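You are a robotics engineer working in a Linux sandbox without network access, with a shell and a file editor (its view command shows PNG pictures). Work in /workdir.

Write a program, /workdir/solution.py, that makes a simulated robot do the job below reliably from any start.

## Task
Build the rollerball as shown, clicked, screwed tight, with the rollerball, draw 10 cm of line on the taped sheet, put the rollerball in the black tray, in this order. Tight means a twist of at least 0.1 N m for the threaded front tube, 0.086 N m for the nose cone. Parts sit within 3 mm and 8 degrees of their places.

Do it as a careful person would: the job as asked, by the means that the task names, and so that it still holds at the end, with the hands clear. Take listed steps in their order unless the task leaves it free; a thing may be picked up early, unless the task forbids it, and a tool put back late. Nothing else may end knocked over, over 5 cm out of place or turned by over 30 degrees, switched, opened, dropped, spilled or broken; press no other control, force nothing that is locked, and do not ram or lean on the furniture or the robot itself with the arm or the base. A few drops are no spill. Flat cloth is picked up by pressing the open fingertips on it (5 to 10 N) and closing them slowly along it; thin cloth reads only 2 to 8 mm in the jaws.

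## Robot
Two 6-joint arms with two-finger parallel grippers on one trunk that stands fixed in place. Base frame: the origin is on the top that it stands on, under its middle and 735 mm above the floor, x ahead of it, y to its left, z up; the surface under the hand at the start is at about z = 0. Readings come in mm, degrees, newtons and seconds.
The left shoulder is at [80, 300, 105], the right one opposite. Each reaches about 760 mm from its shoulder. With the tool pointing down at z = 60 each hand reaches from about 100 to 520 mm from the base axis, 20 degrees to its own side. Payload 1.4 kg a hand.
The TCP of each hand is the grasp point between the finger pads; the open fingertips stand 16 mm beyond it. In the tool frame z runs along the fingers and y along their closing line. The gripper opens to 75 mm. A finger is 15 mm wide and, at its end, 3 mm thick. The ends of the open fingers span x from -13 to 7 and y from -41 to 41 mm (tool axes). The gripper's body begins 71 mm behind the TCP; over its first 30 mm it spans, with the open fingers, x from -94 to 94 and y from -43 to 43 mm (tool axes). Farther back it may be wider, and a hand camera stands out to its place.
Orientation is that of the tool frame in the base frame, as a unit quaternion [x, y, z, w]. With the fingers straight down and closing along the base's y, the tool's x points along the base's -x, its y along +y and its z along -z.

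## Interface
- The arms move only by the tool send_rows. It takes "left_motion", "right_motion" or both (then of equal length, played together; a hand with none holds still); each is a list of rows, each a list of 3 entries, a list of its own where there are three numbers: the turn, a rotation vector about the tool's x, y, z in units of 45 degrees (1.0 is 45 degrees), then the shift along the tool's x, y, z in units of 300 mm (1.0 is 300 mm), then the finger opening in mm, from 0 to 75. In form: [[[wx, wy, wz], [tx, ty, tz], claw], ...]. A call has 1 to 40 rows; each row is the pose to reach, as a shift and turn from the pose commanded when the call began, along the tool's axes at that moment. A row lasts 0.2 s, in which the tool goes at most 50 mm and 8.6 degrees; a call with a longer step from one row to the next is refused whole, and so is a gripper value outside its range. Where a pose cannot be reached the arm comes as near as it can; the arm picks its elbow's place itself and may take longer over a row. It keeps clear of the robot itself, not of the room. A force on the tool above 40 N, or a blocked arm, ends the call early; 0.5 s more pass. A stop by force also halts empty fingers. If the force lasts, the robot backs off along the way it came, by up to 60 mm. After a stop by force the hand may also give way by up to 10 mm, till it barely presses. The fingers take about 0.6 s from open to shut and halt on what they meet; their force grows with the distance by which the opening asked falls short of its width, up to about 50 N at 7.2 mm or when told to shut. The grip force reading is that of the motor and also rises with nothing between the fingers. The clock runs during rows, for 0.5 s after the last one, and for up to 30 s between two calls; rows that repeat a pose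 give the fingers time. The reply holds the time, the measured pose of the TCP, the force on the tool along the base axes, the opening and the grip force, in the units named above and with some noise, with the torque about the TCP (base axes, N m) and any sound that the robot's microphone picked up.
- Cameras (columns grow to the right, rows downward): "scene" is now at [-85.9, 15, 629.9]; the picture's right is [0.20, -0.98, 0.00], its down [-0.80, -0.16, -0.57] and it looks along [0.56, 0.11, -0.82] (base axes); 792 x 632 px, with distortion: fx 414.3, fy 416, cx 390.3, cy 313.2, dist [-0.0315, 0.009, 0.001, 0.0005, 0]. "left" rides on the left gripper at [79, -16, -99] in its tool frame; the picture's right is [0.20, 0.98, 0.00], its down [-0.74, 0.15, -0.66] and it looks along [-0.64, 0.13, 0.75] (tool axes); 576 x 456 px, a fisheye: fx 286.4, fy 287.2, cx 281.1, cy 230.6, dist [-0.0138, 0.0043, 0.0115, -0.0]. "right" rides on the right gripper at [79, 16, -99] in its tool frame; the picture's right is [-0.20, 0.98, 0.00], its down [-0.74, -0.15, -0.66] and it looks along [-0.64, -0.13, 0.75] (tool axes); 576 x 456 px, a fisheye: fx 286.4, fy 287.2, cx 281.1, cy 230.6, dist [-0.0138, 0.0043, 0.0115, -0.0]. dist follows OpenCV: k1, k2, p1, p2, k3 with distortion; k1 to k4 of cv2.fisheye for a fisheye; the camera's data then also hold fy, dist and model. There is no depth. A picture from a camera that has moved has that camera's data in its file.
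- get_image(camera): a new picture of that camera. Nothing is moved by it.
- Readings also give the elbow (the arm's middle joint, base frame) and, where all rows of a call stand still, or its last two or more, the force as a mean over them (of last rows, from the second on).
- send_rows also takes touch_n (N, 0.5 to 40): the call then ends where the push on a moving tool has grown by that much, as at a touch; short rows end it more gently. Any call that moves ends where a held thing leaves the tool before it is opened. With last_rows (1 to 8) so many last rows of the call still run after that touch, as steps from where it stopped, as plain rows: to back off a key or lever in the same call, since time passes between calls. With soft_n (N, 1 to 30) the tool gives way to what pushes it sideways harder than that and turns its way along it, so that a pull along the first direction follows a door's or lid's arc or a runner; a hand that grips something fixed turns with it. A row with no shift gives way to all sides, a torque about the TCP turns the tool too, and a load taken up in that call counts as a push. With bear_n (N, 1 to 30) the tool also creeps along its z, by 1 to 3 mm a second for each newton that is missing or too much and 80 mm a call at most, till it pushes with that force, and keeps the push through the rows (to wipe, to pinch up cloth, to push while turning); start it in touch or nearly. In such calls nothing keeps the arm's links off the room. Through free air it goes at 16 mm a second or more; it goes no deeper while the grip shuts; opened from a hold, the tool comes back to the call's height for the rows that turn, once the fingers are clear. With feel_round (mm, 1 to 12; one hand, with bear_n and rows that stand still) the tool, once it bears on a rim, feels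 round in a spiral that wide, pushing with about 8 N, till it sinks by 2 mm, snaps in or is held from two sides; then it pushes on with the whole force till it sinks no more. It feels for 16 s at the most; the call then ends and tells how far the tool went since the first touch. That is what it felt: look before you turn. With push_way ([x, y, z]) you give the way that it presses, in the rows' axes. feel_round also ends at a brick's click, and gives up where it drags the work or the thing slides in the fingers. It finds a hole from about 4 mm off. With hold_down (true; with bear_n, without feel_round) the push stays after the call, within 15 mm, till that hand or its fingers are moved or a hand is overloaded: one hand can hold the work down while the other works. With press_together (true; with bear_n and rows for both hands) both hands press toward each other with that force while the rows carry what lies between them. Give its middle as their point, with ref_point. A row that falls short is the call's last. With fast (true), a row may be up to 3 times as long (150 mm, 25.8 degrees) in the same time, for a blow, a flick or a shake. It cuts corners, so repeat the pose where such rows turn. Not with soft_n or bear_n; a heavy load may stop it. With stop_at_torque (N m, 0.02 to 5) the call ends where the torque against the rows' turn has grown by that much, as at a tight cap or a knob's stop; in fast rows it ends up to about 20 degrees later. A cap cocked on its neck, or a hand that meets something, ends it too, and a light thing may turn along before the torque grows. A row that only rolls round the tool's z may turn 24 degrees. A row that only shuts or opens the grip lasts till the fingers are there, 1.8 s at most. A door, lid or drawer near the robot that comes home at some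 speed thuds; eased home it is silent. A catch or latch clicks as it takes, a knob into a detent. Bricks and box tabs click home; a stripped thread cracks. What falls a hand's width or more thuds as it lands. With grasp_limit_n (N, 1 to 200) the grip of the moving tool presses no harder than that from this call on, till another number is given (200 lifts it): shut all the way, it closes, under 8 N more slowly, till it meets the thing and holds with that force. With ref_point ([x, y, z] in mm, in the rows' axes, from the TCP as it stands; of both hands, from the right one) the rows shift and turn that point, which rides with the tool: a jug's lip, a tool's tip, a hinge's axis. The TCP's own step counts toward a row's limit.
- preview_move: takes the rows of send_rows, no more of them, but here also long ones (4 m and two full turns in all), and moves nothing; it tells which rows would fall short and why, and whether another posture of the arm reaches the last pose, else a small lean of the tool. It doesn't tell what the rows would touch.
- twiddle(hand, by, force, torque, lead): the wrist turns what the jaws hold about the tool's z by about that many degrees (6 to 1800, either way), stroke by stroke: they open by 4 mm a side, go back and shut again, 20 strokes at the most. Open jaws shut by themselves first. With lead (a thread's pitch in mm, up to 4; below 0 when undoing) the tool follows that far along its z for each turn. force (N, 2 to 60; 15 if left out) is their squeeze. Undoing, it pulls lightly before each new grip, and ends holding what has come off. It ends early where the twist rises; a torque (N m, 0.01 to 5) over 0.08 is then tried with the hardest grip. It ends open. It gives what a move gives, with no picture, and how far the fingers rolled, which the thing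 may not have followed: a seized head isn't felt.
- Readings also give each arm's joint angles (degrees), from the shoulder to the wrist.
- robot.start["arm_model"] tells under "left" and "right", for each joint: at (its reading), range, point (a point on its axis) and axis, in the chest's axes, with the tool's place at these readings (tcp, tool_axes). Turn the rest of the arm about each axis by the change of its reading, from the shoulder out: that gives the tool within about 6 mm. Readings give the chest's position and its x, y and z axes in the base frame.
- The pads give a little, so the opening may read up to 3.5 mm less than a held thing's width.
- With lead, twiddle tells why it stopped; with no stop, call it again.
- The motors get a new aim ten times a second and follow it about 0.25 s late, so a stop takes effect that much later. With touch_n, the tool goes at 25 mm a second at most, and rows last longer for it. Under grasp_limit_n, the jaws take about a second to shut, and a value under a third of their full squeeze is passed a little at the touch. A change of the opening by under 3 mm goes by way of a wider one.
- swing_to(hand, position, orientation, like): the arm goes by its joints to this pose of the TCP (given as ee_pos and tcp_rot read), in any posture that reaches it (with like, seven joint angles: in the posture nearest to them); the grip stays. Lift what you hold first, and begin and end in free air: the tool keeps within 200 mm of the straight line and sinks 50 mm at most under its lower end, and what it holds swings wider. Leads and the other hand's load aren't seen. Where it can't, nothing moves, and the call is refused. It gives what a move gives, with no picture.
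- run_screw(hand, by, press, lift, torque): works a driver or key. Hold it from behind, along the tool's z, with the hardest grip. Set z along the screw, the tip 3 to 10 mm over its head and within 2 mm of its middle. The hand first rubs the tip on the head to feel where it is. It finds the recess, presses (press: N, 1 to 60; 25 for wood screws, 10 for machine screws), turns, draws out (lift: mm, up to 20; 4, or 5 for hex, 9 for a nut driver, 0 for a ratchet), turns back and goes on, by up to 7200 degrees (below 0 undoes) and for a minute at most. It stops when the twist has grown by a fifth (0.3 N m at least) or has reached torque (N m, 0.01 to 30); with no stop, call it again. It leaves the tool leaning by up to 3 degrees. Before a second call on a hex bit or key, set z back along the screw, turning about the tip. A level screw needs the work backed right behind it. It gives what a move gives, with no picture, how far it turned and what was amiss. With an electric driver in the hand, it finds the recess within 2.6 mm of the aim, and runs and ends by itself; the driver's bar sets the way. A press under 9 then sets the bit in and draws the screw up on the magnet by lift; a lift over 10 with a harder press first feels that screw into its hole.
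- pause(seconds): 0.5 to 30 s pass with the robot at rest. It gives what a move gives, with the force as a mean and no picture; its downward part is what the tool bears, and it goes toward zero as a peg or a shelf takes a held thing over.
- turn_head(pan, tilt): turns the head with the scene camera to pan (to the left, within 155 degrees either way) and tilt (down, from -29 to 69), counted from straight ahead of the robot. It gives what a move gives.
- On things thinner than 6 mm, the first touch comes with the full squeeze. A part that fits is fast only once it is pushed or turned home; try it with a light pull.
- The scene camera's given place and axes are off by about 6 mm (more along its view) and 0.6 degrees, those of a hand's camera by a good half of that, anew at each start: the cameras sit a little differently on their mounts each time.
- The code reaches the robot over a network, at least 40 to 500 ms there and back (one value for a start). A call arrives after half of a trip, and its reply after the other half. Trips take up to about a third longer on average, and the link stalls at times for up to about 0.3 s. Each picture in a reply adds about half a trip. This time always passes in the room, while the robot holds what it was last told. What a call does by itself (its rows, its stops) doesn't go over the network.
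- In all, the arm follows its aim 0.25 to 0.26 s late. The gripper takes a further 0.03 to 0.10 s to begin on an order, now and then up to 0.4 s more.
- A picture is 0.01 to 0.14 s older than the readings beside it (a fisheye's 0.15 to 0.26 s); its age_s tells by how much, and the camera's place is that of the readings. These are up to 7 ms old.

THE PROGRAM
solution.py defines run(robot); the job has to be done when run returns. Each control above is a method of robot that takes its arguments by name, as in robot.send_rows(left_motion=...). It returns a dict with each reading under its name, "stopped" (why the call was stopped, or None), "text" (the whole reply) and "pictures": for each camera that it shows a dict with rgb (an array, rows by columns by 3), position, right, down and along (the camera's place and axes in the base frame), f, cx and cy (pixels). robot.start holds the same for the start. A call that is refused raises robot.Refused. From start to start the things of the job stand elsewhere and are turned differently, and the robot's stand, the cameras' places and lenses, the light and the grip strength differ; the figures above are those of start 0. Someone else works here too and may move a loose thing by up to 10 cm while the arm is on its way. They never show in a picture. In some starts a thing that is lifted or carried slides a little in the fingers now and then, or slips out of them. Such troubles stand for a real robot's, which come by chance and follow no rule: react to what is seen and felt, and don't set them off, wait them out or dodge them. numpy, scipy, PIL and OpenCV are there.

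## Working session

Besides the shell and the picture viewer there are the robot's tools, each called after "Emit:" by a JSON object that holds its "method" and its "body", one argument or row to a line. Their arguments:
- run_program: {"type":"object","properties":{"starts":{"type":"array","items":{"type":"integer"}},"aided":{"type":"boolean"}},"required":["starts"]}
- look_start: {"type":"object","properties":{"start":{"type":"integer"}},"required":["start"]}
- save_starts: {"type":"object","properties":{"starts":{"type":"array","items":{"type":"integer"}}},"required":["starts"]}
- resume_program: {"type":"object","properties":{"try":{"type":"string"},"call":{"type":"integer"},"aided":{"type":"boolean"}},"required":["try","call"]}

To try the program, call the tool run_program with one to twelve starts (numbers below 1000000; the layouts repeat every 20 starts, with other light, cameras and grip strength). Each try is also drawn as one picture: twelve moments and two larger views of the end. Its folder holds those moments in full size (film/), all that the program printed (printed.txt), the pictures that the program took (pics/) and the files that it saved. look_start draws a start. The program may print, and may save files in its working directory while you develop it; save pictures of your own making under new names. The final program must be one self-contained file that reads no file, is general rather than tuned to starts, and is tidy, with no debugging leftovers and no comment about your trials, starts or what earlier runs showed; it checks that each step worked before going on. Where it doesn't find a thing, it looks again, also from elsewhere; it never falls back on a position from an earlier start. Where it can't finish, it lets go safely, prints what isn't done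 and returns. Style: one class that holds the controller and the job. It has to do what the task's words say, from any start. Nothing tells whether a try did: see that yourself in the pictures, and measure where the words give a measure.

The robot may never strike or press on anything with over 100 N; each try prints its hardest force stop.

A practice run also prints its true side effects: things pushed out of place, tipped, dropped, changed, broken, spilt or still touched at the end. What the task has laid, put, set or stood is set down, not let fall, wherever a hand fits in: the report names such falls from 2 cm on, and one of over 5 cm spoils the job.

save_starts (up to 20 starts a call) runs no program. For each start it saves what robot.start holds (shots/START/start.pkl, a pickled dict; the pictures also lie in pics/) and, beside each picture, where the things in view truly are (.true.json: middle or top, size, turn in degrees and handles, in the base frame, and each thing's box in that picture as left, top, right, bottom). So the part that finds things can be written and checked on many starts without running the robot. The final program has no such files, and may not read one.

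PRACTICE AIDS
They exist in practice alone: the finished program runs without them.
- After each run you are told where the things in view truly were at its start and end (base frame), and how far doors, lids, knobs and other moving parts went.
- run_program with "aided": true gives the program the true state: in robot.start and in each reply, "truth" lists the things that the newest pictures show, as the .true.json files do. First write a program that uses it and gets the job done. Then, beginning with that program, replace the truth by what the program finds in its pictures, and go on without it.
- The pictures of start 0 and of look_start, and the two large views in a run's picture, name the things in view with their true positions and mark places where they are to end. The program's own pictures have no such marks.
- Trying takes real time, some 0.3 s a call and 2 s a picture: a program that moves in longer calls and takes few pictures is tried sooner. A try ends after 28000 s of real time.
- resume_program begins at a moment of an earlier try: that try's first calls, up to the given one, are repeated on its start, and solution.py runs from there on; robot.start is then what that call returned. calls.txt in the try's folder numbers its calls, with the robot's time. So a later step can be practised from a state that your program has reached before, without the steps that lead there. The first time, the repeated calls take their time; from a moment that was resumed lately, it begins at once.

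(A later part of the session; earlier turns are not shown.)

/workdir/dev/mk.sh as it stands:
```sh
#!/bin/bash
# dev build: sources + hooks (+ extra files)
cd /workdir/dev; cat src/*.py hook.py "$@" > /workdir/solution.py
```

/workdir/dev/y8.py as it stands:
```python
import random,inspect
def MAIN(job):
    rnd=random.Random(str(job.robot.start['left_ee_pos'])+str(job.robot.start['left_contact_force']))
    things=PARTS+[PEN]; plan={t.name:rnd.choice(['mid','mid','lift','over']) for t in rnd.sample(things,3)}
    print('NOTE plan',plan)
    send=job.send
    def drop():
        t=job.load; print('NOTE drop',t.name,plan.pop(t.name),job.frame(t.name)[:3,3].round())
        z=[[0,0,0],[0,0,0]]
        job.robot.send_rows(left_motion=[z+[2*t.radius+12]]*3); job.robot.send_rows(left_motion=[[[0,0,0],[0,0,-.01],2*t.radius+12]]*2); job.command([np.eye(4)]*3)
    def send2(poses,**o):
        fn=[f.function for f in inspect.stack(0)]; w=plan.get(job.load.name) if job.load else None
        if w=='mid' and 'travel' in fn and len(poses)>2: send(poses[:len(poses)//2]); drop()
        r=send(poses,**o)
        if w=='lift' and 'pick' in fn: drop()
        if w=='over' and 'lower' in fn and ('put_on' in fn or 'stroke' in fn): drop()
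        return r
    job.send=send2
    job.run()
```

```bash
cd /workdir/dev; ./mk.sh y8.py
```

```text
(no output)
```

Emit:
{"method": "run_program", "body": {
  "starts": [600,601,603,605,606,608,613,614,617,619],
  "aided": true
}}

```text
start 600: the program ran to its end; ended at 664 s after 309 calls; force stops 0; side effects: none; picture: runs/037_start600/film.png
truly, at the start (base frame, mm): brass balance weight middle [238.0, 306.0, 36.0], turned -120.0 degrees; red band middle [304.0, 419.0, 29.0], turned -120.0 degrees; black grip sleeve middle [305.0, 317.0, 39.0], turned -120.0 degrees; white ring middle [282.0, 381.0, 29.0], turned -120.0 degrees; ink refill middle [349.0, 393.0, 68.0], turned -120.0 degrees; threaded front tube middle [327.0, 355.0, 52.0], turned -120.0 degrees; nose cone middle [260.0, 344.0, 39.0], turned -120.0 degrees; rollerball middle [270.0, 160.0, 54.0], turned -90.0 degrees; taped sheet middle [290.0, 25.0, 0.0], its own corners [[202.0, 87.0, 0.0], [202.0, -37.0, 0.0], [378.0, -37.0, 0.0], [378.0, 87.0, 0.0]], 100% lying open; tray top [421.0, 91.0, 4.0], turned -92.0 degrees; square water flask middle [420.0, -330.0, 31.0], turned -90.0 degrees; flask cap middle [420.0, -260.0, 8.0], turned -90.0 degrees; pen parts board middle [293.0, 349.0, 18.0], turned -120.0 degrees; mixing dish middle [420.0, -410.0, 9.0], turned -90.0 degrees; paint caddy middle [275.0, -340.0, 14.0], turned -90.0 degrees; leaflet middle [585.0, 228.0, 133.0], turned -91.0 degrees
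truly, at the end (base frame, mm): brass balance weight middle [270.0, 160.0, 88.0], turned -136.0 degrees; red band middle [304.0, 419.0, 29.0], turned -121.0 degrees; black grip sleeve middle [304.0, 317.0, 39.0], turned -121.0 degrees; white ring middle [282.0, 381.0, 29.0], turned -121.0 degrees; ink refill middle [270.0, 160.0, 101.0], turned 18.0 degrees; threaded front tube middle [327.0, 355.0, 52.0], turned -121.0 degrees; nose cone middle [260.0, 343.0, 39.0], turned -121.0 degrees; rollerball middle [270.0, 160.0, 54.0], turned -90.0 degrees; taped sheet middle [290.0, 25.0, 0.0], its own corners [[202.0, 87.0, 0.0], [202.0, -37.0, 0.0], [378.0, -37.0, 0.0], [378.0, 87.0, 0.0]], 100% lying open; tray top [421.0, 91.0, 4.0], turned -92.0 degrees; square water flask middle [420.0, -330.0, 31.0], turned -90.0 degrees; flask cap middle [420.0, -260.0, 8.0], turned -90.0 degrees; mixing dish middle [420.0, -410.0, 9.0], turned -90.0 degrees; paint caddy middle [275.0, -340.0, 14.0], turned -90.0 degrees; pen parts board middle [293.0, 349.0, 18.0], turned -121.0 degrees; medium blue brush middle [323.0, -152.0, 18.0], turned -90.0 degrees
NOTE plan {'ink refill': 'mid', 'red band': 'lift', 'brass weight': 'over'}
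NOTE drop ink refill mid [327. 256. 110.]
Trouble: the ink refill slipped from the fingers.
NOTE recover ink refill c 44 fit 20 
NOTE  -> [281. 282.  25.] 148 ([289.0, 285.0, 29.0], 90, -121.0)
NOTE drop brass weight over [263. 155. 156.]
Trouble: the brass weight slipped from the fingers.
NOTE recover brass weight c 150 fit 50 
Trouble: the brass weight was not found.
NOTE recover brass weight c 220 fit 241 
Trouble: the brass weight was not found.
NOTE recover brass weight c 250 fit 400 
Trouble: the brass weight was not found.
NOTE recover brass weight c 279 fit 557 
Trouble: the brass weight was not found.
Not done: fitting the brass weight, fitting the red band, fitting the threaded front tube, fitting the black grip sleeve, fitting the white ring, fitting the nose cone, drawing the line, putting the r
calls 310 pics 92 t 664.1 cpu 197 real 1185

start 601: the program ran to its end; ended at 324 s after 228 calls; force stops 0; side effects: none; picture: runs/037_start601/film.png
truly, at the start (base frame, mm): brass balance weight middle [361.0, 309.0, 36.0], turned -89.0 degrees; red band middle [360.0, 441.0, 29.0], turned -89.0 degrees; black grip sleeve middle [413.0, 354.0, 39.0], turned -89.0 degrees; white ring middle [360.0, 397.0, 29.0], turned -89.0 degrees; ink refill middle [412.0, 442.0, 68.0], turned -89.0 degrees; threaded front tube middle [412.0, 398.0, 52.0], turned -89.0 degrees; nose cone middle [361.0, 353.0, 39.0], turned -89.0 degrees; rollerball middle [270.0, 160.0, 54.0], turned -90.0 degrees; taped sheet middle [290.0, 25.0, 0.0], its own corners [[202.0, 87.0, 0.0], [202.0, -37.0, 0.0], [378.0, -37.0, 0.0], [378.0, 87.0, 0.0]], 100% lying open; tray top [430.0, 85.0, 4.0], turned -82.0 degrees; square water flask middle [420.0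, -330.0, 31.0], turned -90.0 degrees; flask cap middle [420.0, -260.0, 8.0], turned -90.0 degrees; pen parts board middle [387.0, 375.0, 18.0], turned -89.0 degrees; mixing dish middle [420.0, -410.0, 9.0], turned -90.0 degrees; paint caddy middle [275.0, -340.0, 14.0], turned -90.0 degrees; medium blue brush middle [323.0, -152.0, 18.0], turned -90.0 degrees
truly, at the end (base frame, mm): brass balance weight middle [361.0, 309.0, 36.0], turned -89.0 degrees; red band middle [360.0, 441.0, 29.0], turned -89.0 degrees; black grip sleeve middle [413.0, 354.0, 39.0], turned -89.0 degrees; white ring middle [360.0, 397.0, 29.0], turned -89.0 degrees; ink refill middle [228.0, 126.0, 3.0], turned -143.0 degrees; threaded front tube middle [412.0, 398.0, 52.0], turned -89.0 degrees; nose cone middle [361.0, 353.0, 39.0], turned -89.0 degrees; rollerball middle [270.0, 160.0, 54.0], turned -90.0 degrees; taped sheet middle [290.0, 25.0, 0.0], its own corners [[202.0, 87.0, 0.0], [202.0, -37.0, 0.0], [378.0, -37.0, 0.0], [378.0, 87.0, 0.0]], 100% lying open; tray top [430.0, 85.0, 4.0], turned -82.0 degrees; square water flask middle [420.0, -330.0, 31.0], turned -90.0 degrees; flask cap middle [420.0, -260.0, 8.0], turned -90.0 degrees; mixing dish middle [420.0, -410.0, 9.0], turned -90.0 degrees; paint caddy middle [275.0, -340.0, 14.0], turned -90.0 degrees; pen parts board middle [387.0, 375.0, 18.0], turned -89.0 degrees; medium blue brush middle [323.0, -152.0, 18.0], turned -90.0 degrees
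NOTE plan {'threaded front tube': 'lift', 'ink refill': 'lift', 'red band': 'mid'}
NOTE drop ink refill lift [424. 446.  25.]
Trouble: the hand did not get to its place.
NOTE recover ink refill c 44 fit 20 held
NOTE  -> [285. 157. 172.] S ([272.0, 163.0, 154.0], 4, -142.0)
Trouble: the ink refill slipped from the fingers.
NOTE recover ink refill c 143 fit 46 
NOTE  -> [239. 124.   1.] -53 ([228.0, 126.0, 3.0], 90, -143.0)
Trouble: the fingers missed the ink refill.
NOTE recover ink refill c 177 fit 70 
NOTE  -> [239. 124.   1.] -53 ([228.0, 126.0, 3.0], 90, -143.0)
Trouble: the fingers missed the ink refill.
NOTE recover ink refill c 205 fit 88 
Trouble: the ink refill was not found.
Not done: fitting the ink refill, fitting the brass weight, fitting the red band, fitting the threaded front tube, fitting the black grip sleeve, fitting the white ring, fitting the nose cone, drawing
calls 229 pics 70 t 323.5 cpu 87 real 650

start 603: the program ran to its end; ended at 91 s after 64 calls; force stops 0; side effects: none; picture: runs/037_start603/film.png
truly, at the start (base frame, mm): brass balance weight middle [239.0, 289.0, 36.0], turned -119.0 degrees; red band middle [304.0, 404.0, 29.0], turned -119.0 degrees; black grip sleeve middle [306.0, 302.0, 39.0], turned -119.0 degrees; white ring middle [282.0, 366.0, 29.0], turned -119.0 degrees; ink refill middle [349.0, 379.0, 68.0], turned -119.0 degrees; threaded front tube middle [328.0, 341.0, 52.0], turned -119.0 degrees; nose cone middle [261.0, 327.0, 39.0], turned -119.0 degrees; rollerball middle [270.0, 160.0, 54.0], turned -90.0 degrees; taped sheet middle [290.0, 25.0, 0.0], its own corners [[202.0, 87.0, 0.0], [202.0, -37.0, 0.0], [378.0, -37.0, 0.0], [378.0, 87.0, 0.0]], 100% lying open; tray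 top [453.0, 102.0, 4.0], turned -89.0 degrees; square water flask middle [420.0, -330.0, 31.0], turned -90.0 degrees; flask cap middle [420.0, -260.0, 8.0], turned -90.0 degrees; pen parts board middle [294.0, 334.0, 18.0], turned -119.0 degrees; mixing dish middle [420.0, -410.0, 9.0], turned -90.0 degrees; paint caddy middle [275.0, -340.0, 14.0], turned -90.0 degrees; medium blue brush middle [323.0, -152.0, 18.0], turned -90.0 degrees
truly, at the end (base frame, mm): brass balance weight middle [239.0, 289.0, 36.0], turned -119.0 degrees; red band middle [304.0, 404.0, 29.0], turned -119.0 degrees; black grip sleeve middle [306.0, 302.0, 39.0], turned -119.0 degrees; white ring middle [282.0, 365.0, 29.0], turned -119.0 degrees; ink refill middle [313.0, 133.0, 9.0], turned -88.0 degrees; threaded front tube middle [328.0, 340.0, 52.0], turned -119.0 degrees; nose cone middle [261.0, 327.0, 39.0], turned -119.0 degrees; rollerball middle [270.0, 160.0, 54.0], turned -90.0 degrees; taped sheet middle [290.0, 25.0, 0.0], its own corners [[202.0, 87.0, 0.0], [202.0, -37.0, 0.0], [378.0, -37.0, 0.0], [378.0, 87.0, 0.0]], 100% lying open; tray top [453.0, 102.0, 4.0], turned -89.0 degrees; square water flask middle [420.0, -330.0, 31.0], turned -90.0 degrees; flask cap middle [420.0, -260.0, 8.0], turned -90.0 degrees; mixing dish middle [420.0, -410.0, 9.0], turned -90.0 degrees; paint caddy middle [275.0, -340.0, 14.0], turned -90.0 degrees; medium blue brush middle [323.0, -152.0, 18.0], turned -90.0 degrees; thin red brush middle [323.0, -116.0, 17.0], turned -90.0 degrees
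NOTE plan {'nose cone': 'mid', 'ink refill': 'lift', 'threaded front tube': 'lift'}
NOTE drop ink refill lift [341. 386.  29.]
Trouble: the hand did not get to its place.
NOTE recover ink refill c 45 fit 21 held
NOTE  -> [266. 168. 172.] S ([274.0, 164.0, 150.0], 2, -149.0)
Trouble: the hand did not get to its place.
NOTE recover ink refill c 48 fit 22 held
NOTE  -> [269. 164. 171.] S ([276.0, 162.0, 145.0], 2, -150.0)
Trouble: the hand did not get to its place.
NOTE recover ink refill c 51 fit 23 held
NOTE  -> [270. 161. 170.] S ([280.0, 159.0, 145.0], 5, -153.0)
Trouble: the hand did not get to its place.
NOTE recover ink refill c 60 fit 27 held
NOTE  -> [253. 172. 157.] S ([281.0, 155.0, 143.0], 13, -150.0)
Trouble: the ink refill slipped from the fingers.
Not done: fitting the ink refill, fitting the brass weight, fitting the red band, fitting the threaded front tube, fitting the black grip sleeve, fitting the white ring, fitting the nose cone, drawing
calls 65 pics 21 t 91.1 cpu 23 real 217

start 605: the program ran to its end; ended at 522 s after 310 calls; force stops 0; side effects: none; picture: runs/037_start605/film.png
truly, at the start (base frame, mm): brass balance weight middle [243.0, 267.0, 36.0], turned -82.0 degrees; red band middle [225.0, 398.0, 29.0], turned -82.0 degrees; black grip sleeve middle [289.0, 318.0, 39.0], turned -82.0 degrees; white ring middle [231.0, 354.0, 29.0], turned -82.0 degrees; ink refill middle [277.0, 405.0, 68.0], turned -82.0 degrees; threaded front tube middle [283.0, 361.0, 52.0], turned -82.0 degrees; nose cone middle [237.0, 310.0, 39.0], turned -82.0 degrees; rollerball middle [270.0, 160.0, 54.0], turned -90.0 degrees; taped sheet middle [290.0, 25.0, 0.0], its own corners [[202.0, 87.0, 0.0], [202.0, -37.0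, 0.0], [378.0, -37.0, 0.0], [378.0, 87.0, 0.0]], 100% lying open; tray top [381.0, 246.0, 4.0], turned 94.0 degrees; square water flask middle [420.0, -330.0, 31.0], turned -90.0 degrees; black tray middle [381.0, 246.0, 8.0], turned 94.0 degrees; flask cap middle [420.0, -260.0, 8.0], turned -90.0 degrees; mixing dish middle [420.0, -410.0, 9.0], turned -90.0 degrees; paint caddy middle [275.0, -340.0, 14.0], turned -90.0 degrees; pen parts board middle [260.0, 336.0, 18.0], turned -82.0 degrees
truly, at the end (base frame, mm): red band middle [269.0, 160.0, 86.0], turned -119.0 degrees; black grip sleeve middle [289.0, 318.0, 39.0], turned -82.0 degrees; white ring middle [231.0, 354.0, 29.0], turned -82.0 degrees; ink refill middle [270.0, 160.0, 101.0], turned -117.0 degrees; threaded front tube middle [342.0, 158.0, 16.0], turned -91.0 degrees; nose cone middle [237.0, 311.0, 39.0], turned -82.0 degrees; rollerball middle [270.0, 160.0, 54.0], turned -90.0 degrees; taped sheet middle [290.0, 25.0, 0.0], its own corners [[202.0, 87.0, 0.0], [202.0, -37.0, 0.0], [378.0, -37.0, 0.0], [378.0, 87.0, 0.0]], 100% lying open; tray top [381.0, 246.0, 4.0], turned 94.0 degrees; square water flask middle [420.0, -330.0, 31.0], turned -90.0 degrees; flask cap middle [420.0, -260.0, 8.0], turned -90.0 degrees; mixing dish middle [420.0, -410.0, 9.0], turned -90.0 degrees; paint caddy middle [275.0, -340.0, 14.0], turned -90.0 degrees; medium blue brush middle [323.0, -152.0, 18.0], turned -90.0 degrees; black tray middle [381.0, 246.0, 8.0], turned 94.0 degrees; pen parts board middle [260.0, 336.0, 18.0], turned -82.0 degrees
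NOTE plan {'nose cone': 'mid', 'white ring': 'over', 'threaded front tube': 'lift'}
NOTE drop threaded front tube lift [270. 365.  50.]
Trouble: the hand did not get to its place.
NOTE recover threaded front tube c 182 fit 58 held
NOTE  -> [262. 159. 200.] S ([272.0, 159.0, 166.0], 2, -116.0)
Trouble: the fingers missed the threaded front tube on the pen.
NOTE recover threaded front tube c 215 fit 64 
Trouble: the threaded front tube was not found.
NOTE recover threaded front tube c 251 fit 103 
Trouble: the threaded front tube was not found.
NOTE recover threaded front tube c 283 fit 142 
Trouble: the threaded front tube was not found.
Not done: fitting the threaded front tube, fitting the black grip sleeve, fitting the white ring, fitting the nose cone, drawing the line, putting the rollerball in the tray.
calls 311 pics 93 t 521.6 cpu 122 real 1073

start 606: the program ran to its end; ended at 731 s after 397 calls; force stops 0; side effects: none; picture: runs/037_start606/film.png
truly, at the start (base frame, mm): brass balance weight middle [256.0, 262.0, 36.0], turned -119.0 degrees; red band middle [321.0, 377.0, 29.0], turned -119.0 degrees; black grip sleeve middle [323.0, 275.0, 39.0], turned -119.0 degrees; white ring middle [299.0, 339.0, 29.0], turned -119.0 degrees; ink refill middle [366.0, 351.0, 68.0], turned -119.0 degrees; threaded front tube middle [344.0, 313.0, 52.0], turned -119.0 degrees; nose cone middle [277.0, 300.0, 39.0], turned -119.0 degrees; rollerball middle [270.0, 110.0, 54.0], turned -90.0 degrees; taped sheet middle [290.0, -25.0, 0.0], its own corners [[202.0, 37.0, 0.0], [202.0, -87.0, 0.0], [378.0, -87.0, 0.0], [378.0, 37.0, 0.0]], 100% lying open; tray top [470.0, -32.0, 4.0], turned -92.0 degrees; flask cap middle [420.0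, -310.0, 8.0], turned -90.0 degrees; square water flask middle [420.0, -380.0, 31.0], turned -90.0 degrees; pen parts board middle [311.0, 307.0, 18.0], turned -119.0 degrees; medium blue brush middle [323.0, -202.0, 18.0], turned -90.0 degrees; paint caddy middle [275.0, -390.0, 14.0], turned -90.0 degrees; thin red brush middle [323.0, -166.0, 17.0], turned -90.0 degrees
truly, at the end (base frame, mm): red band middle [270.0, 110.0, 86.0], turned -161.0 degrees; black grip sleeve middle [270.0, 110.0, 115.0], turned -154.0 degrees; white ring middle [269.0, 168.0, 3.0], turned -35.0 degrees; threaded front tube middle [270.0, 110.0, 114.0], turned 177.0 degrees; rollerball middle [270.0, 110.0, 54.0], turned -90.0 degrees; taped sheet middle [290.0, -25.0, 0.0], its own corners [[202.0, 37.0, 0.0], [202.0, -87.0, 0.0], [378.0, -87.0, 0.0], [378.0, 37.0, 0.0]], 100% lying open; tray top [470.0, -32.0, 4.0], turned -92.0 degrees; flask cap middle [420.0, -310.0, 8.0], turned -90.0 degrees; square water flask middle [420.0, -380.0, 31.0], turned -90.0 degrees; medium blue brush middle [323.0, -202.0, 18.0], turned -90.0 degrees; paint caddy middle [275.0, -390.0, 14.0], turned -90.0 degrees; thin red brush middle [323.0, -166.0, 17.0], turned -90.0 degrees; mixing dish middle [420.0, -460.0, 9.0], turned -90.0 degrees; brush rest middle [303.0, -165.0, 9.0], turned -90.0 degrees; thick black brush middle [323.0, -130.0, 19.0], turned -90.0 degrees; leaflet middle [644.0, -395.0, 133.0], turned -90.0 degrees
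NOTE plan {'rollerball': 'lift', 'brass weight': 'mid', 'white ring': 'mid'}
NOTE drop brass weight mid [279. 201. 176.]
Trouble: the brass weight slipped from the fingers.
NOTE recover brass weight c 76 fit 27 
NOTE  -> [276. 200.  10.] S ([270.0, 200.0, 10.0], 0, -134.0)
NOTE drop white ring mid [312. 210. 180.]
Trouble: the white ring slipped from the fingers.
NOTE recover white ring c 276 fit 126 
NOTE  -> [273. 167.   3.] S ([269.0, 168.0, 3.0], 0, -35.0)
Trouble: the fingers missed the white ring.
NOTE recover white ring c 302 fit 232 
Trouble: the hand did not get to its place.
NOTE recover white ring c 314 fit 328 
NOTE  -> [388. 332.   3.] S ([269.0, 168.0, 3.0], 0, -35.0)
Trouble: the white ring is not where it was expected.
NOTE recover white ring c 323 fit 330 
Trouble: the white ring was not found.
Not done: fitting the white ring, fitting the nose cone, drawing the line, putting the rollerball in the tray.
calls 398 pics 90 t 731.3 cpu 192 real 1425

start 608: the program ran to its end; ended at 909 s after 517 calls; force stops 0; side effects: none; picture: runs/037_start608/film.png
truly, at the start (base frame, mm): brass balance weight middle [318.0, 253.0, 36.0], turned -97.0 degrees; red band middle [334.0, 384.0, 29.0], turned -97.0 degrees; black grip sleeve middle [375.0, 290.0, 39.0], turned -97.0 degrees; white ring middle [329.0, 340.0, 29.0], turned -97.0 degrees; ink refill middle [386.0, 377.0, 68.0], turned -97.0 degrees; threaded front tube middle [380.0, 334.0, 52.0], turned -97.0 degrees; nose cone middle [323.0, 296.0, 39.0], turned -97.0 degrees; rollerball middle [220.0, 110.0, 54.0], turned -90.0 degrees; taped sheet middle [240.0, -25.0, 0.0], its own corners [[152.0, 37.0, 0.0], [152.0, -87.0, 0.0], [328.0, -87.0, 0.0], [328.0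, 37.0, 0.0]], 100% lying open; tray top [399.0, 48.0, 4.0], turned -85.0 degrees; flask cap middle [370.0, -310.0, 8.0], turned -90.0 degrees; pen parts board middle [352.0, 315.0, 18.0], turned -97.0 degrees; square water flask middle [370.0, -380.0, 31.0], turned -90.0 degrees; medium blue brush middle [273.0, -202.0, 18.0], turned -90.0 degrees; mixing dish middle [370.0, -460.0, 9.0], turned -90.0 degrees; leaflet middle [594.0, -395.0, 133.0], turned -90.0 degrees
truly, at the end (base frame, mm): red band middle [397.0, 49.0, 14.0], turned -174.0 degrees; black grip sleeve middle [400.0, 21.0, 14.0], turned -174.0 degrees; white ring middle [401.0, 5.0, 14.0], turned -174.0 degrees; threaded front tube middle [400.0, 21.0, 14.0], turned -174.0 degrees; nose cone middle [403.0, -10.0, 14.0], turned -174.0 degrees; rollerball middle [394.0, 82.0, 14.0], turned -174.0 degrees; taped sheet middle [240.0, -25.0, 0.0], its own corners [[152.0, 37.0, 0.0], [152.0, -87.0, 0.0], [328.0, -87.0, 0.0], [328.0, 37.0, 0.0]], 100% lying open; tray top [399.0, 48.0, 4.0], turned -85.0 degrees; flask cap middle [370.0, -310.0, 8.0], turned -90.0 degrees; square water flask middle [370.0, -380.0, 31.0], turned -90.0 degrees; medium blue brush middle [273.0, -202.0, 18.0], turned -90.0 degrees; mixing dish middle [370.0, -460.0, 9.0], turned -90.0 degrees; black tray middle [399.0, 48.0, 8.0], turned -85.0 degrees; leaflet middle [594.0, -395.0, 133.0], turned -90.0 degrees; thin red brush middle [273.0, -166.0, 17.0], turned -90.0 degrees; paint caddy middle [225.0, -390.0, 14.0], turned -90.0 degrees
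NOTE plan {'rollerball': 'mid', 'nose cone': 'lift', 'red band': 'over'}
NOTE drop red band over [218. 114. 137.]
Trouble: the red band slipped from the fingers.
NOTE recover red band c 103 fit 36 
NOTE  -> [219. 113. 102.] S ([219.0, 112.0, 98.0], 34, -149.0)
NOTE drop nose cone lift [319. 301.  46.]
Trouble: the nose cone slipped from the fingers.
NOTE recover nose cone c 352 fit 98 
NOTE  -> [319. 302.  34.] S ([323.0, 297.0, 39.0], 0, -98.0)
NOTE drop rollerball mid [158.  46.  38.]
Trouble: the rollerball slipped from the fingers.
NOTE recover rollerball c 452 fit 110 
NOTE  -> [223.  52.  10.] 9 ([194.0, 46.0, 10.0], 90, -81.0)
line 128
The job is done.
calls 518 pics 108 t 908.5 cpu 118 real 2029

start 613: the program ran to its end; ended at 1148 s after 764 calls; force stops 0; side effects: none; picture: runs/037_start613/film.png
truly, at the start (base frame, mm): brass balance weight middle [343.0, 254.0, 36.0], turned -78.0 degrees; red band middle [315.0, 383.0, 29.0], turned -78.0 degrees; black grip sleeve middle [385.0, 308.0, 39.0], turned -78.0 degrees; white ring middle [324.0, 340.0, 29.0], turned -78.0 degrees; ink refill middle [366.0, 394.0, 68.0], turned -78.0 degrees; threaded front tube middle [375.0, 351.0, 52.0], turned -78.0 degrees; nose cone middle [270.0, 227.0, 7.0], turned -47.0 degrees; rollerball middle [220.0, 110.0, 54.0], turned -90.0 degrees; taped sheet middle [240.0, -25.0, 0.0], its own corners [[152.0, 37.0, 0.0], [152.0, -87.0, 0.0], [328.0, -87.0, 0.0], [328.0, 37.0, 0.0]], 100% lying open; tray top [372.0, 58.0, 4.0], turned -91.0 degrees; flask cap middle [370.0, -310.0, 8.0], turned -90.0 degrees; pen parts board middle [355.0, 324.0, 18.0], turned -78.0 degrees; square water flask middle [370.0, -380.0, 31.0], turned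 -90.0 degrees; leaflet middle [557.0, 186.0, 133.0], turned -85.0 degrees; medium blue brush middle [273.0, -202.0, 18.0], turned -90.0 degrees; mixing dish middle [370.0, -460.0, 9.0], turned -90.0 degrees
truly, at the end (base frame, mm): brass balance weight middle [245.0, -30.0, 5.0], turned 30.0 degrees; red band middle [315.0, 384.0, 29.0], turned -78.0 degrees; black grip sleeve middle [385.0, 309.0, 39.0], turned -78.0 degrees; white ring middle [325.0, 341.0, 29.0], turned -78.0 degrees; ink refill middle [220.0, 110.0, 101.0], turned -126.0 degrees; threaded front tube middle [375.0, 352.0, 52.0], turned -78.0 degrees; nose cone middle [270.0, 227.0, 7.0], turned -47.0 degrees; rollerball middle [220.0, 110.0, 54.0], turned -90.0 degrees; taped sheet middle [240.0, -25.0, 0.0], its own corners [[152.0, 37.0, 0.0], [152.0, -87.0, 0.0], [328.0, -87.0, 0.0], [328.0, 37.0, 0.0]], 100% lying open; tray top [372.0, 58.0, 4.0], turned -91.0 degrees; flask cap middle [370.0, -310.0, 8.0], turned -90.0 degrees; square water flask middle [370.0, -380.0, 31.0], turned -90.0 degrees; medium blue brush middle [273.0, -202.0, 18.0], turned -90.0 degrees; mixing dish middle [370.0, -460.0, 9.0], turned -90.0 degrees; thick black brush middle [273.0, -130.0, 19.0], turned -90.0 degrees; leaflet middle [594.0, -395.0, 133.0], turned -90.0 degrees
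NOTE plan {'ink refill': 'lift', 'threaded front tube': 'over', 'brass weight': 'mid'}
NOTE drop ink refill lift [380. 395.  28.]
Trouble: the ink refill slipped from the fingers.
NOTE recover ink refill c 41 fit 19 
Trouble: the ink refill was not found.
NOTE recover ink refill c 81 fit 54 
Trouble: the ink refill was not found.
NOTE recover ink refill c 118 fit 76 
NOTE  -> [377. 394.  64.] S ([366.0, 395.0, 68.0], 0, -89.0)
NOTE drop brass weight mid [299. 163. 174.]
Trouble: the brass weight slipped from the fingers.
NOTE recover brass weight c 168 fit 89 
NOTE  -> [300. 151.   4.] 100 ([290.0, 152.0, 5.0], 90, -167.0)
Trouble: the brass weight did not go on.
NOTE recover brass weight c 352 fit 209 held
NOTE  -> [227. 113. 198.] S ([218.0, 114.0, 110.0], 178, -74.0)
Trouble: the brass weight did not go on.
NOTE recover brass weight c 489 fit 241 held
NOTE  -> [232. 114. 199.] S ([221.0, 114.0, 110.0], 177, -73.0)
Trouble: the brass weight did not go on.
NOTE recover brass weight c 625 fit 270 held
NOTE  -> [224. 109. 197.] S ([216.0, 110.0, 110.0], 175, 27.0)
Trouble: the brass weight did not go on.
Not done: fitting the brass weight, fitting the red band, fitting the threaded front tube, fitting the black grip sleeve, fitting the white ring, fitting the nose cone, drawing the line, putting the r
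calls 765 pics 179 t 1148.0 cpu 181 real 2271

start 614: the program ran to its end; ended at 909 s after 459 calls; force stops 0; side effects: none; picture: runs/037_start614/film.png
truly, at the start (base frame, mm): brass balance weight middle [267.0, 278.0, 36.0], turned -77.0 degrees; red band middle [237.0, 407.0, 29.0], turned -77.0 degrees; black grip sleeve middle [308.0, 332.0, 39.0], turned -77.0 degrees; white ring middle [247.0, 364.0, 29.0], turned -77.0 degrees; ink refill middle [288.0, 418.0, 68.0], turned -77.0 degrees; threaded front tube middle [298.0, 375.0, 52.0], turned -77.0 degrees; nose cone middle [257.0, 321.0, 39.0], turned -77.0 degrees; rollerball middle [270.0, 160.0, 54.0], turned -90.0 degrees; taped sheet middle [290.0, 25.0, 0.0], its own corners [[202.0, 87.0, 0.0], [202.0, -37.0, 0.0], [378.0, -37.0, 0.0], [378.0, 87.0, 0.0]], 100% lying open; tray top [452.0, 132.0, 4.0], turned -88.0 degrees; square water flask middle [420.0, -330.0, 31.0], turned -90.0 degrees; flask cap middle [420.0, -260.0, 8.0], turned -90.0 degrees; pen parts board middle [278.0, 348.0, 18.0], turned -77.0 degrees; mixing dish middle [420.0, -410.0, 9.0], turned -90.0 degrees; paint caddy middle [275.0, -340.0, 14.0], turned -90.0 degrees; medium blue brush middle [323.0, -152.0, 18.0], turned -90.0 degrees
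truly, at the end (base frame, mm): nose cone middle [257.0, 321.0, 39.0], turned -77.0 degrees; rollerball middle [270.0, 160.0, 54.0], turned -90.0 degrees; taped sheet middle [290.0, 25.0, 0.0], its own corners [[202.0, 87.0, 0.0], [202.0, -37.0, 0.0], [378.0, -37.0, 0.0], [378.0, 87.0, 0.0]], 100% lying open; tray top [452.0, 132.0, 4.0], turned -88.0 degrees; square water flask middle [420.0, -330.0, 31.0], turned -90.0 degrees; flask cap middle [420.0, -260.0, 8.0], turned -90.0 degrees; mixing dish middle [420.0, -410.0, 9.0], turned -90.0 degrees; paint caddy middle [275.0, -340.0, 14.0], turned -90.0 degrees; thick black brush middle [323.0, -80.0, 19.0], turned -89.0 degrees; thin red brush middle [323.0, -116.0, 18.0], turned -90.0 degrees; medium blue brush middle [323.0, -152.0, 19.0], turned -90.0 degrees; brush rest middle [302.0, -115.0, 9.0], turned -90.0 degrees; leaflet middle [644.0, -345.0, 133.0], turned -90.0 degrees; black tray middle [452.0, 132.0, 8.0], turned -88.0 degrees; leaflet middle [611.0, 217.0, 133.0], turned -86.0 degrees
NOTE plan {'rollerball': 'over', 'brass weight': 'mid', 'white ring': 'mid'}
NOTE drop brass weight mid [266. 231. 175.]
Trouble: the brass weight slipped from the fingers.
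NOTE recover brass weight c 67 fit 27 
NOTE  -> [263. 231.  10.] S ([274.0, 231.0, 10.0], 0, -90.0)
NOTE drop white ring mid [272. 271. 181.]
Trouble: the white ring slipped from the fingers.
NOTE recover white ring c 270 fit 146 
Trouble: the white ring was not found.
NOTE recover white ring c 339 fit 351 
Trouble: the white ring was not found.
NOTE recover white ring c 410 fit 546 
Trouble: the hand did not get to its place.
NOTE recover white ring c 452 fit 701 
NOTE  -> [358. -82.   3.] S ([281.0, 270.0, 29.0], 0, -94.0)
Trouble: the white ring is not where it was expected.
Not done: fitting the white ring, fitting the nose cone, drawing the line, putting the rollerball in the tray.
calls 460 pics 113 t 908.9 cpu 255 real 1618

start 617: the program ran to its end; ended at 874 s after 459 calls; force stops 0; side effects: none; picture: runs/037_start617/film.png
truly, at the start (base frame, mm): brass balance weight middle [296.0, 263.0, 36.0], turned -88.0 degrees; red band middle [292.0, 395.0, 29.0], turned -88.0 degrees; black grip sleeve middle [347.0, 309.0, 39.0], turned -88.0 degrees; white ring middle [294.0, 351.0, 29.0], turned -88.0 degrees; ink refill middle [344.0, 397.0, 68.0], turned -88.0 degrees; threaded front tube middle [346.0, 353.0, 52.0], turned -88.0 degrees; nose cone middle [295.0, 307.0, 39.0], turned -88.0 degrees; rollerball middle [270.0, 160.0, 54.0], turned -90.0 degrees; taped sheet middle [290.0, 25.0, 0.0], its own corners [[202.0, 87.0, 0.0], [202.0, -37.0, 0.0], [378.0, -37.0, 0.0], [378.0, 87.0, 0.0]], 100% lying open; tray top [425.0, 72.0, 4.0], turned -83.0 degrees; square water flask middle [420.0, -330.0, 31.0], turned -90.0 degrees; flask cap middle [420.0, -260.0, 8.0], turned -90.0 degrees; pen parts board middle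 [320.0, 330.0, 18.0], turned -88.0 degrees; mixing dish middle [420.0, -410.0, 9.0], turned -90.0 degrees; paint caddy middle [275.0, -340.0, 14.0], turned -90.0 degrees; medium blue brush middle [323.0, -152.0, 18.0], turned -90.0 degrees
truly, at the end (base frame, mm): red band middle [422.0, 73.0, 15.0], turned 8.0 degrees; black grip sleeve middle [427.0, 45.0, 14.0], turned 8.0 degrees; white ring middle [429.0, 29.0, 14.0], turned 8.0 degrees; threaded front tube middle [426.0, 45.0, 14.0], turned -172.0 degrees; nose cone middle [430.0, 14.0, 14.0], turned -172.0 degrees; rollerball middle [418.0, 105.0, 14.0], turned 8.0 degrees; taped sheet middle [290.0, 25.0, 0.0], its own corners [[202.0, 87.0, 0.0], [202.0, -37.0, 0.0], [378.0, -37.0, 0.0], [378.0, 87.0, 0.0]], 100% lying open; tray top [425.0, 72.0, 4.0], turned -83.0 degrees; square water flask middle [420.0, -330.0, 31.0], turned -90.0 degrees; flask cap middle [420.0, -260.0, 8.0], turned -90.0 degrees; mixing dish middle [420.0, -410.0, 9.0], turned -90.0 degrees; paint caddy middle [275.0, -340.0, 14.0], turned -90.0 degrees; medium blue brush middle [323.0, -152.0, 18.0], turned -90.0 degrees; black tray middle [425.0, 72.0, 8.0], turned -83.0 degrees; thin red brush middle [323.0, -116.0, 17.0], turned -90.0 degrees; brush rest middle [303.0, -115.0, 9.0], turned -90.0 degrees
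NOTE plan {'rollerball': 'mid', 'threaded front tube': 'over', 'red band': 'mid'}
NOTE drop red band mid [315. 294. 179.]
Trouble: the red band slipped from the fingers.
NOTE recover red band c 105 fit 36 
NOTE  -> [313. 294.  27.] S ([309.0, 291.0, 29.0], 0, -102.0)
NOTE drop threaded front tube over [275. 162. 154.]
Trouble: the threaded front tube slipped from the fingers.
NOTE recover threaded front tube c 170 fit 68 
NOTE  -> [276. 162. 118.] S ([270.0, 160.0, 118.0], 0, -116.0)
NOTE drop rollerball mid [284. 176.  83.]
Trouble: the rollerball slipped from the fingers.
NOTE recover rollerball c 386 fit 99 
NOTE  -> [330. 102.   9.] -97 ([330.0, 132.0, 10.0], 90, -7.0)
line 126
Trouble: a move was refused (75.1 is not a number from 0 to 75).
Trouble: a move was refused (75.1 is not a number from 0 to 75).
Trouble: a move was refused (75.1 is not a number from 0 to 75).
Trouble: a move was refused (75.1 is not a number from 0 to 75).
Trouble: a move was refused (75.1 is not a number from 0 to 75).
The job is done.
calls 455 pics 85 t 869.6 cpu 104 real 1918

start 619: the program ran to its end; ended at 499 s after 344 calls; force stops 0; side effects: none; picture: runs/037_start619/film.png
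truly, at the start (base frame, mm): brass balance weight middle [177.0, 444.0, 36.0], turned -124.0 degrees; red band middle [251.0, 554.0, 29.0], turned -124.0 degrees; black grip sleeve middle [244.0, 452.0, 39.0], turned -124.0 degrees; white ring middle [226.0, 517.0, 29.0], turned -124.0 degrees; ink refill middle [294.0, 524.0, 68.0], turned -124.0 degrees; threaded front tube middle [269.0, 488.0, 52.0], turned -124.0 degrees; nose cone middle [201.0, 481.0, 39.0], turned -124.0 degrees; rollerball middle [270.0, 360.0, 54.0], turned -90.0 degrees; taped sheet middle [290.0, 225.0, 0.0], its own corners [[202.0, 287.0, 0.0], [202.0, 163.0, 0.0], [378.0, 163.0, 0.0], [378.0, 287.0, 0.0]], 100% lying open; tray top [458.0, 268.0, 4.0], turned -88.0 degrees; mixing dish middle [420.0, -210.0, 9.0], turned -90.0 degrees; pen parts board middle [235.0, 484.0, 18.0], turned -124.0 degrees; square water flask middle [420.0, -130.0, 31.0], turned -90.0 degrees; paint caddy middle [275.0, -140.0, 14.0], turned -90.0 degrees; flask cap middle [420.0, -60.0, 8.0], turned -90.0 degrees; leaflet middle [644.0, -145.0, 133.0], turned -90.0 degrees
truly, at the end (base frame, mm): brass balance weight middle [177.0, 445.0, 36.0], turned -124.0 degrees; red band middle [251.0, 554.0, 29.0], turned -124.0 degrees; black grip sleeve middle [244.0, 452.0, 39.0], turned -124.0 degrees; white ring middle [226.0, 517.0, 29.0], turned -124.0 degrees; ink refill middle [300.0, 245.0, 3.0], turned 59.0 degrees; threaded front tube middle [269.0, 488.0, 52.0], turned -124.0 degrees; nose cone middle [201.0, 481.0, 39.0], turned -124.0 degrees; rollerball middle [270.0, 360.0, 54.0], turned -90.0 degrees; taped sheet middle [290.0, 225.0, 0.0], its own corners [[202.0, 287.0, 0.0], [202.0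, 163.0, 0.0], [378.0, 163.0, 0.0], [378.0, 287.0, 0.0]], 100% lying open; tray top [458.0, 268.0, 4.0], turned -88.0 degrees; mixing dish middle [420.0, -210.0, 9.0], turned -90.0 degrees; square water flask middle [420.0, -130.0, 31.0], turned -90.0 degrees; thick black brush middle [324.0, 110.0, 19.0], turned -90.0 degrees; paint caddy middle [275.0, -140.0, 14.0], turned -90.0 degrees; thin red brush middle [324.0, 75.0, 18.0], turned -89.0 degrees; brush rest middle [303.0, 75.0, 9.0], turned -90.0 degrees
NOTE plan {'brass weight': 'lift', 'ink refill': 'mid', 'rollerball': 'mid'}
NOTE drop ink refill mid [297. 456. 115.]
Trouble: the ink refill slipped from the fingers.
NOTE recover ink refill c 46 fit 19 
Trouble: the ink refill was not found.
NOTE recover ink refill c 77 fit 37 
Trouble: the ink refill was not found.
NOTE recover ink refill c 107 fit 49 
Trouble: the ink refill was not found.
NOTE recover ink refill c 128 fit 58 
NOTE  -> [353. 472.   2.] 15 ([358.0, 475.0, 3.0], 90, -74.0)
Trouble: the ink refill did not go on.
Trouble: the ink refill slipped from the fingers.
Not done: fitting the ink refill, fitting the brass weight, fitting the red band, fitting the threaded front tube, fitting the black grip sleeve, fitting the white ring, fitting the nose cone, drawing
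calls 345 pics 97 t 498.9 cpu 96 real 1045
```

```bash
cd /workdir/runs; for s in 600 606 614; do echo == $s; grep "inspect\|votes\|Trouble\|NOTE" 037_start$s/out.txt | sed 's/array//g;s/np.float64//g;s/  */ /g' | cut -c1-170 | tail -n +4 | head -24; done
```

```text
== 600
NOTE recover ink refill c 44 fit 20 
 votes [(([291., 277., 25.]), (0.77)), (([ 307., -112., 2.]), (0.0))]
 inspect efill [332. 249. 26.] 148 0.32 [([0.55, 0.24, 0.15, 1. ]), ([0.52, 0.19, 0.21, 1. ])]
 inspect efill [345. 241. 26.] 147 0.27 [([0.51, 0.22, 0.23, 1. ]), ([0.43, 0.17, 0.38, 1. ])]
 inspect efill [307. 249. 26.] 136 -0.02 [([0.24, 0.28, 0.19, 1. ]), ([0.27, 0.24, 1.1 , 1. ])]
NOTE -> [281. 282. 25.] 148 ([289.0, 285.0, 29.0], 90, -121.0)
NOTE drop brass weight over [263. 155. 156.]
Trouble: the brass weight slipped from the fingers.
NOTE recover brass weight c 150 fit 50 
 inspect eight [263. 155. 78.] S 0.0 [([0.27, 0.24, 1.1 , 1. ]), ([0.27, 0.24, 1.1 , 1. ])]
 votes [(([205., 95., 5.]), (0.21)), (([374., -26., 13.]), (0.13)), (([375., -30., 5.]), (0.13)), (([186., -24., 13.]), (0.04))]
 inspect eight [194. 84. 5.] -135 -0.01 [([0.33, 0.21, 1.08, 1. ]), ([0.46, 0.24, 1.94, 1. ])]
 inspect eight [195. 87. -0.] S -0.17 [([0.18, 0.22, 1.04, 1. ]), ([0.23, 0.32, 0.93, 1. ])]
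 inspect eight [201. 90. -0.] S -0.18 [([0.09, 0.2 , 1.02, 1. ]), ([0.27, 0.31, 0.97, 1. ])]
 votes [(([374., -26., 13.]), (0.13)), (([375., -30., 5.]), (0.13)), (([205., 94., 4.]), (0.06)), (([186., -24., 13.]), (0.04))]
 inspect eight [366. -42. 5.] -135 -0.06 [([0.25, 0.29, 0.73, 1. ]), ([0.47, 0.25, 1.69, 1. ])]
 inspect eight [352. -49. -0.] S -0.28 [([0.21, 0.32, 2.47, 1. ]), ([0.22, 0.17, 1.54, 1. ])]
 inspect eight [370. -23. 5.] -163 -0.36 [([0.3 , 0.27, 2.21, 1. ]), ([0.13, 0.26, 2.69, 1. ])]
 votes [(([355., 91., 5.]), (0.23)), (([358., 90., 5.]), (0.23)), (([352., -45., 13.]), (0.17)), (([349., -48., 13.]), (0.17))]
 inspect eight [347. 82. 5.] 44 -0.06 [([0.41, 0.26, 1.39, 1. ]), ([0.23, 0.24, 1.03, 1. ])]
 inspect eight [351. 101. 5.] -98 -0.27 [([0.16, 0.25, 2.2 , 1. ]), ([0.36, 0.24, 2.22, 1. ])]
 inspect eight [352. 85. -0.] S -0.3 [([0.2 , 0.32, 2.09, 1. ]), ([0.18, 0.26, 1.3 , 1. ])]
 votes [(([347., -44., 13.]), (0.17)), (([351., -47., 5.]), (0.17)), (([185., -28., 5.]), (0.13)), (([184., -29., 5.]), (0.13))]
 inspect eight [365. -41. 5.] 44 -0.18 [([0.5 , 0.37, 1.72, 1. ]), ([0.2 , 0.32, 1.44, 1. ])]
== 606
NOTE recover brass weight c 76 fit 27 
 votes [(([277., 202., 5.]), (0.91)), (([276., 199., 14.]), (0.9)), (([390., 349., 27.]), (0.09)), (([386., -68., 14.]), (0.08))]
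 inspect eight [276. 200. 0.] S 0.23 [([0.6 , 0.24, 1.22, 1. ]), ([0.6 , 0.25, 1.13, 1. ])]
 inspect eight [276. 200. 0.] S 0.22 [([0.59, 0.24, 1.25, 1. ]), ([0.61, 0.25, 1.16, 1. ])]
 inspect eight [270. 205. 5.] -41 -0.18 [([0.36, 0.23, 1.17, 1. ]), ([0.24, 0.27, 2.55, 1. ])]
NOTE -> [276. 200. 10.] S ([270.0, 200.0, 10.0], 0, -134.0)
NOTE drop white ring mid [312. 210. 180.]
Trouble: the white ring slipped from the fingers.
NOTE recover white ring c 276 fit 126 
 votes [(([275., 167., 9.]), (1.25)), (([274., 167., 4.]), (1.25)), (([384., 40., 9.]), (0.31)), (([320., 219., 4.]), (0.26))]
 inspect ring [274. 167. 0.] S 0.46 [([0.82, 0.25, 0.24, 1. ]), ([0.78, 0.23, 0.25, 1. ])]
 inspect ring [272. 168. 9.] -20 0.13 [([0.57, 0.3 , 0.24, 1. ]), ([0.48, 0.29, 0.4 , 1. ])]
NOTE -> [273. 167. 3.] S ([269.0, 168.0, 3.0], 0, -35.0)
Trouble: the fingers missed the white ring.
NOTE recover white ring c 302 fit 232 
 votes [(([274., 167., 4.]), (0.71)), (([274., 167., 4.]), (0.71)), (([270., 171., 9.]), (0.7)), (([206., -58., 9.]), (0.28))]
Trouble: the hand did not get to its place.
NOTE recover white ring c 314 fit 328 
NOTE -> [388. 332. 3.] S ([269.0, 168.0, 3.0], 0, -35.0)
Trouble: the white ring is not where it was expected.
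NOTE recover white ring c 323 fit 330 
 votes [(([382., 45., 9.]), (0.44)), (([382., 49., 9.]), (0.32)), (([370., 43., 4.]), (0.2)), (([366., 54., 4.]), (0.13))]
 inspect ring [366. 41. 9.] 144 -0.1 [([0.19, 0.24, 1.14, 1. ]), ([0.29, 0.17, 1.22, 1. ])]
 inspect ring [370. 41. 0.] S -0.1 [([0.26, 0.21, 1.45, 1. ]), ([0.25, 0.2 , 1.29, 1. ])]
== 614
NOTE recover brass weight c 67 fit 27 
 votes [(([266., 232., 5.]), (1.25)), (([265., 231., 14.]), (1.25)), (([370., -19., 14.]), (0.2)), (([372., -24., 5.]), (0.2))]
 inspect eight [265. 231. 0.] S 0.21 [([0.55, 0.21, 1.67, 1. ]), ([0.61, 0.22, 0.85, 1. ])]
 inspect eight [265. 231. 0.] S 0.21 [([0.55, 0.21, 1.68, 1. ]), ([0.61, 0.22, 0.86, 1. ])]
 inspect eight [260. 246. 5.] -71 -0.23 [([0.16, 0.29, 1.81, 1. ]), ([0.36, 0.25, 1.79, 1. ])]
NOTE -> [263. 231. 10.] S ([274.0, 231.0, 10.0], 0, -90.0)
NOTE drop white ring mid [272. 271. 181.]
Trouble: the white ring slipped from the fingers.
NOTE recover white ring c 270 fit 146 
 votes [(([292., 372., 32.]), (0.22)), (([290., 379., 32.]), (0.22)), (([310., 269., 32.]), (0.12)), (([526., 204., 9.]), (0.09))]
 inspect ring [290. 377. 24.] S -0.1 [([0.34, 0.21, 2.15, 1. ]), ([0.33, 0.14, 1.91, 1. ])]
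 inspect ring [286. 373. 32.] 31 -0.17 [([0.26, 0.26, 1.84, 1. ]), ([0.23, 0.18, 1.43, 1. ])]
 votes [(([305., 272., 9.]), (0.22)), (([312., 270., 32.]), (0.12)), (([370., 91., 9.]), (0.09)), (([518., 146., 3.]), (0.08))]
 inspect ring [330. 270. 9.] 116 -0.08 [([0.51, 0.24, 2.81, 0.44]), ([0.28, 0.25, 1.29, 1. ])]
 inspect ring [323. 266. 0.] S -0.24 [([0.12, 0.22, 1.21, 1. ]), ([0.09, 0.22, 1.11, 1. ])]
 votes [(([274., 271., 27.]), (1.13)), (([274., 271., 27.]), (1.12)), (([281., 90., 9.]), (0.29)), (([190., 29., 9.]), (0.22))]
 votes [(([274., 271., 27.]), (0.34)), (([274., 271., 27.]), (0.34)), (([281., 90., 9.]), (0.29)), (([190., 29., 9.]), (0.22))]
 votes [(([279., 96., 3.]), (0.3)), (([278., 89., 9.]), (0.29)), (([183., 27., 3.]), (0.21)), (([370., 91., 9.]), (0.16))]
 votes [(([190., 29., 9.]), (0.22)), (([248., 79., 3.]), (0.19)), (([369., 88., 9.]), (0.16)), (([355., 91., 3.]), (0.15))]
 inspect ring [195. 39. 9.] 180 0.06 [([0.54, 0.2 , 0.93, 1. ]), ([0.16, 0.17, 0.71, 1. ])]
 inspect ring [199. 40. 0.] S -0.16 [([0.17, 0.21, 0.36, 1. ]), ([0.1 , 0.18, 0.74, 1. ])]
Trouble: the white ring was not found.
NOTE recover white ring c 339 fit 351 
 votes [(([512., 303., 3.]), (0.17)), (([502., 410., 3.]), (0.16)), (([303., 269., 32.]), (0.13)), (([370., 90., 9.]), (0.08))]
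```

```bash
cd /workdir/dev; cat lg.py | head -30; python3 lg.py 037_start606 284 314 ring | cut -c1-200; python3 lg.py 037_start614 300 325 | cut -c1-120
```

```text
import pickle,sys,glob,numpy as np
L=pickle.load(open(glob.glob(f'/workdir/runs/{sys.argv[1]}')[0]+'/log.pkl','rb')); keys=sys.argv[4:]
for i in range(int(sys.argv[2]),min(len(L),int(sys.argv[3]))):
    n,kw,r=L[i]
    if n=='send_rows': print(i,f"n{len(kw['left_motion'])}",*r['left_ee_pos'],'F',*r['left_contact_force'],'g',r['left_finger_gap'],*[k[:5] for k in kw if k!='left_motion'],'STOP' if r['stopped'] else '', *[l[:110] for l in r['text'].split('\n') if 'reach' in l or 'heard' in l or (l.startswith('stopped') and 'was asked' not in l and 'amount' not in l)])
    else: print(i,'img',*[(t['name'][-6:],*t['centre'],t['tilt'],t['yaw']) for t in r.get('truth',[]) if any(k in t['name'] for k in keys) and 'centre' in t])
284 n6 223.1 181.9 193.6 F 1.6 -0.8 1.1 g 32.0 
285 img ('e ring', 269.0, 168.0, 3.0, 0, -35.0)
286 n3 266.6 172.4 194.7 F -1.0 0.3 -2.2 g 24.0 
287 n4 269.2 170.1 109.3 F -2.1 0.8 0.4 g 24.0 
288 img ('e ring', 269.0, 168.0, 3.0, 0, -35.0)
289 n4 268.8 166.9 189.2 F 0.2 1.3 -1.9 g 24.0 
290 n7 269.7 171.6 195.2 F 0.5 -0.2 0.0 g 24.0 
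291 n6 269.6 169.3 71.3 F 1.1 -1.6 1.8 g 24.0 
292 img ('e ring', 269.0, 168.0, 3.0, 0, -35.0)
293 n6 268.4 168.3 195.5 F -1.3 2.4 -0.7 g 24.0 
294 n7 267.4 169.3 193.7 F 2.6 -0.5 1.7 g 34.0 
295 n7 268.3 167.7 34.8 F 0.4 1.2 1.5 g 34.0 
296 img ('e ring', 269.0, 168.0, 3.0, 0, -35.0)
297 n2 267.2 167.1 23.6 F 0.0 0.7 0.8 g 34.0 
298 img ('e ring', 269.0, 168.0, 3.0, 0, -35.0)
299 n2 267.2 166.7 23.4 F -0.4 1.5 7.1 g 34.0 
300 n2 267.1 166.9 23.7 F 0.8 1.3 2.0 g 34.0 touch STOP
301 n2 266.9 166.9 23.7 F 1.4 -0.1 0.8 g 34.0 touch STOP
302 n3 267.1 166.9 23.8 F 1.3 -0.3 0.2 g 0.0 grasp 
303 n3 267.1 166.9 23.8 F -0.3 0.2 0.6 g 32.0 grasp 
304 n7 264.2 168.3 193.3 F 0.9 -0.6 0.4 g 32.0 
305 n12 302.1 178.0 197.1 F -2.0 1.0 -2.0 g 32.0 
306 img ('e ring', 269.0, 168.0, 3.0, 0, -35.0)
307 n4 221.6 184.0 194.6 F 2.1 -1.1 1.1 g 32.0 
308 img ('e ring', 269.0, 168.0, 3.0, 0, -35.0)
309 n5 299.9 83.6 194.9 F -2.6 1.8 -2.1 g 32.0 
310 img ('e ring', 269.0, 168.0, 3.0, 0, -35.0)
311 n4 222.8 80.8 198.4 F 1.7 -1.3 0.3 g 32.0 
312 img ('e ring', 269.0, 168.0, 3.0, 0, -35.0)
313 n4 267.1 170.0 195.7 F -0.5 0.6 -0.7 g 24.0 
300 img
301 n6 379.3 124.0 205.4 F -2.7 1.4 -1.9 g 24.1 
302 img
303 n7 298.2 23.1 199.5 F 3.4 -3.1 2.3 g 24.1 
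304 img
305 n9 283.7 269.5 198.9 F 1.8 -0.3 1.9 g 24.1 
306 n5 284.8 267.3 90.5 F 0.6 -0.3 0.4 g 24.1 
307 img
308 n5 283.5 267.7 196.3 F 0.8 -0.4 0.4 g 24.1 
309 n19 284.0 273.8 194.5 F -1.5 0.0 -1.0 g 24.1 
310 n5 289.5 272.0 89.4 F -0.1 -0.6 0.7 g 24.1 
311 img
312 n5 288.4 271.7 195.3 F -1.6 1.2 -1.7 g 24.1 
313 n11 284.1 269.2 196.3 F 1.2 -0.7 0.3 g 24.1 
314 n5 285.2 269.6 86.9 F 0.4 -0.3 1.0 g 24.1 
315 img
316 n5 284.7 271.2 197.7 F -1.7 1.5 -1.0 g 24.1 
317 n19 283.9 272.7 197.3 F 0.5 -0.2 0.7 g 24.1 
318 n5 289.2 272.2 89.2 F -0.4 0.5 0.3 g 24.1 
319 img
320 n5 286.7 272.1 193.5 F -1.3 -0.6 -1.0 g 24.1 
321 n18 216.2 21.6 200.8 F 2.0 -3.8 2.1 g 24.1 
322 img
323 n6 378.6 22.6 207.5 F -4.3 3.4 -4.2 g 24.1 
324 img
```

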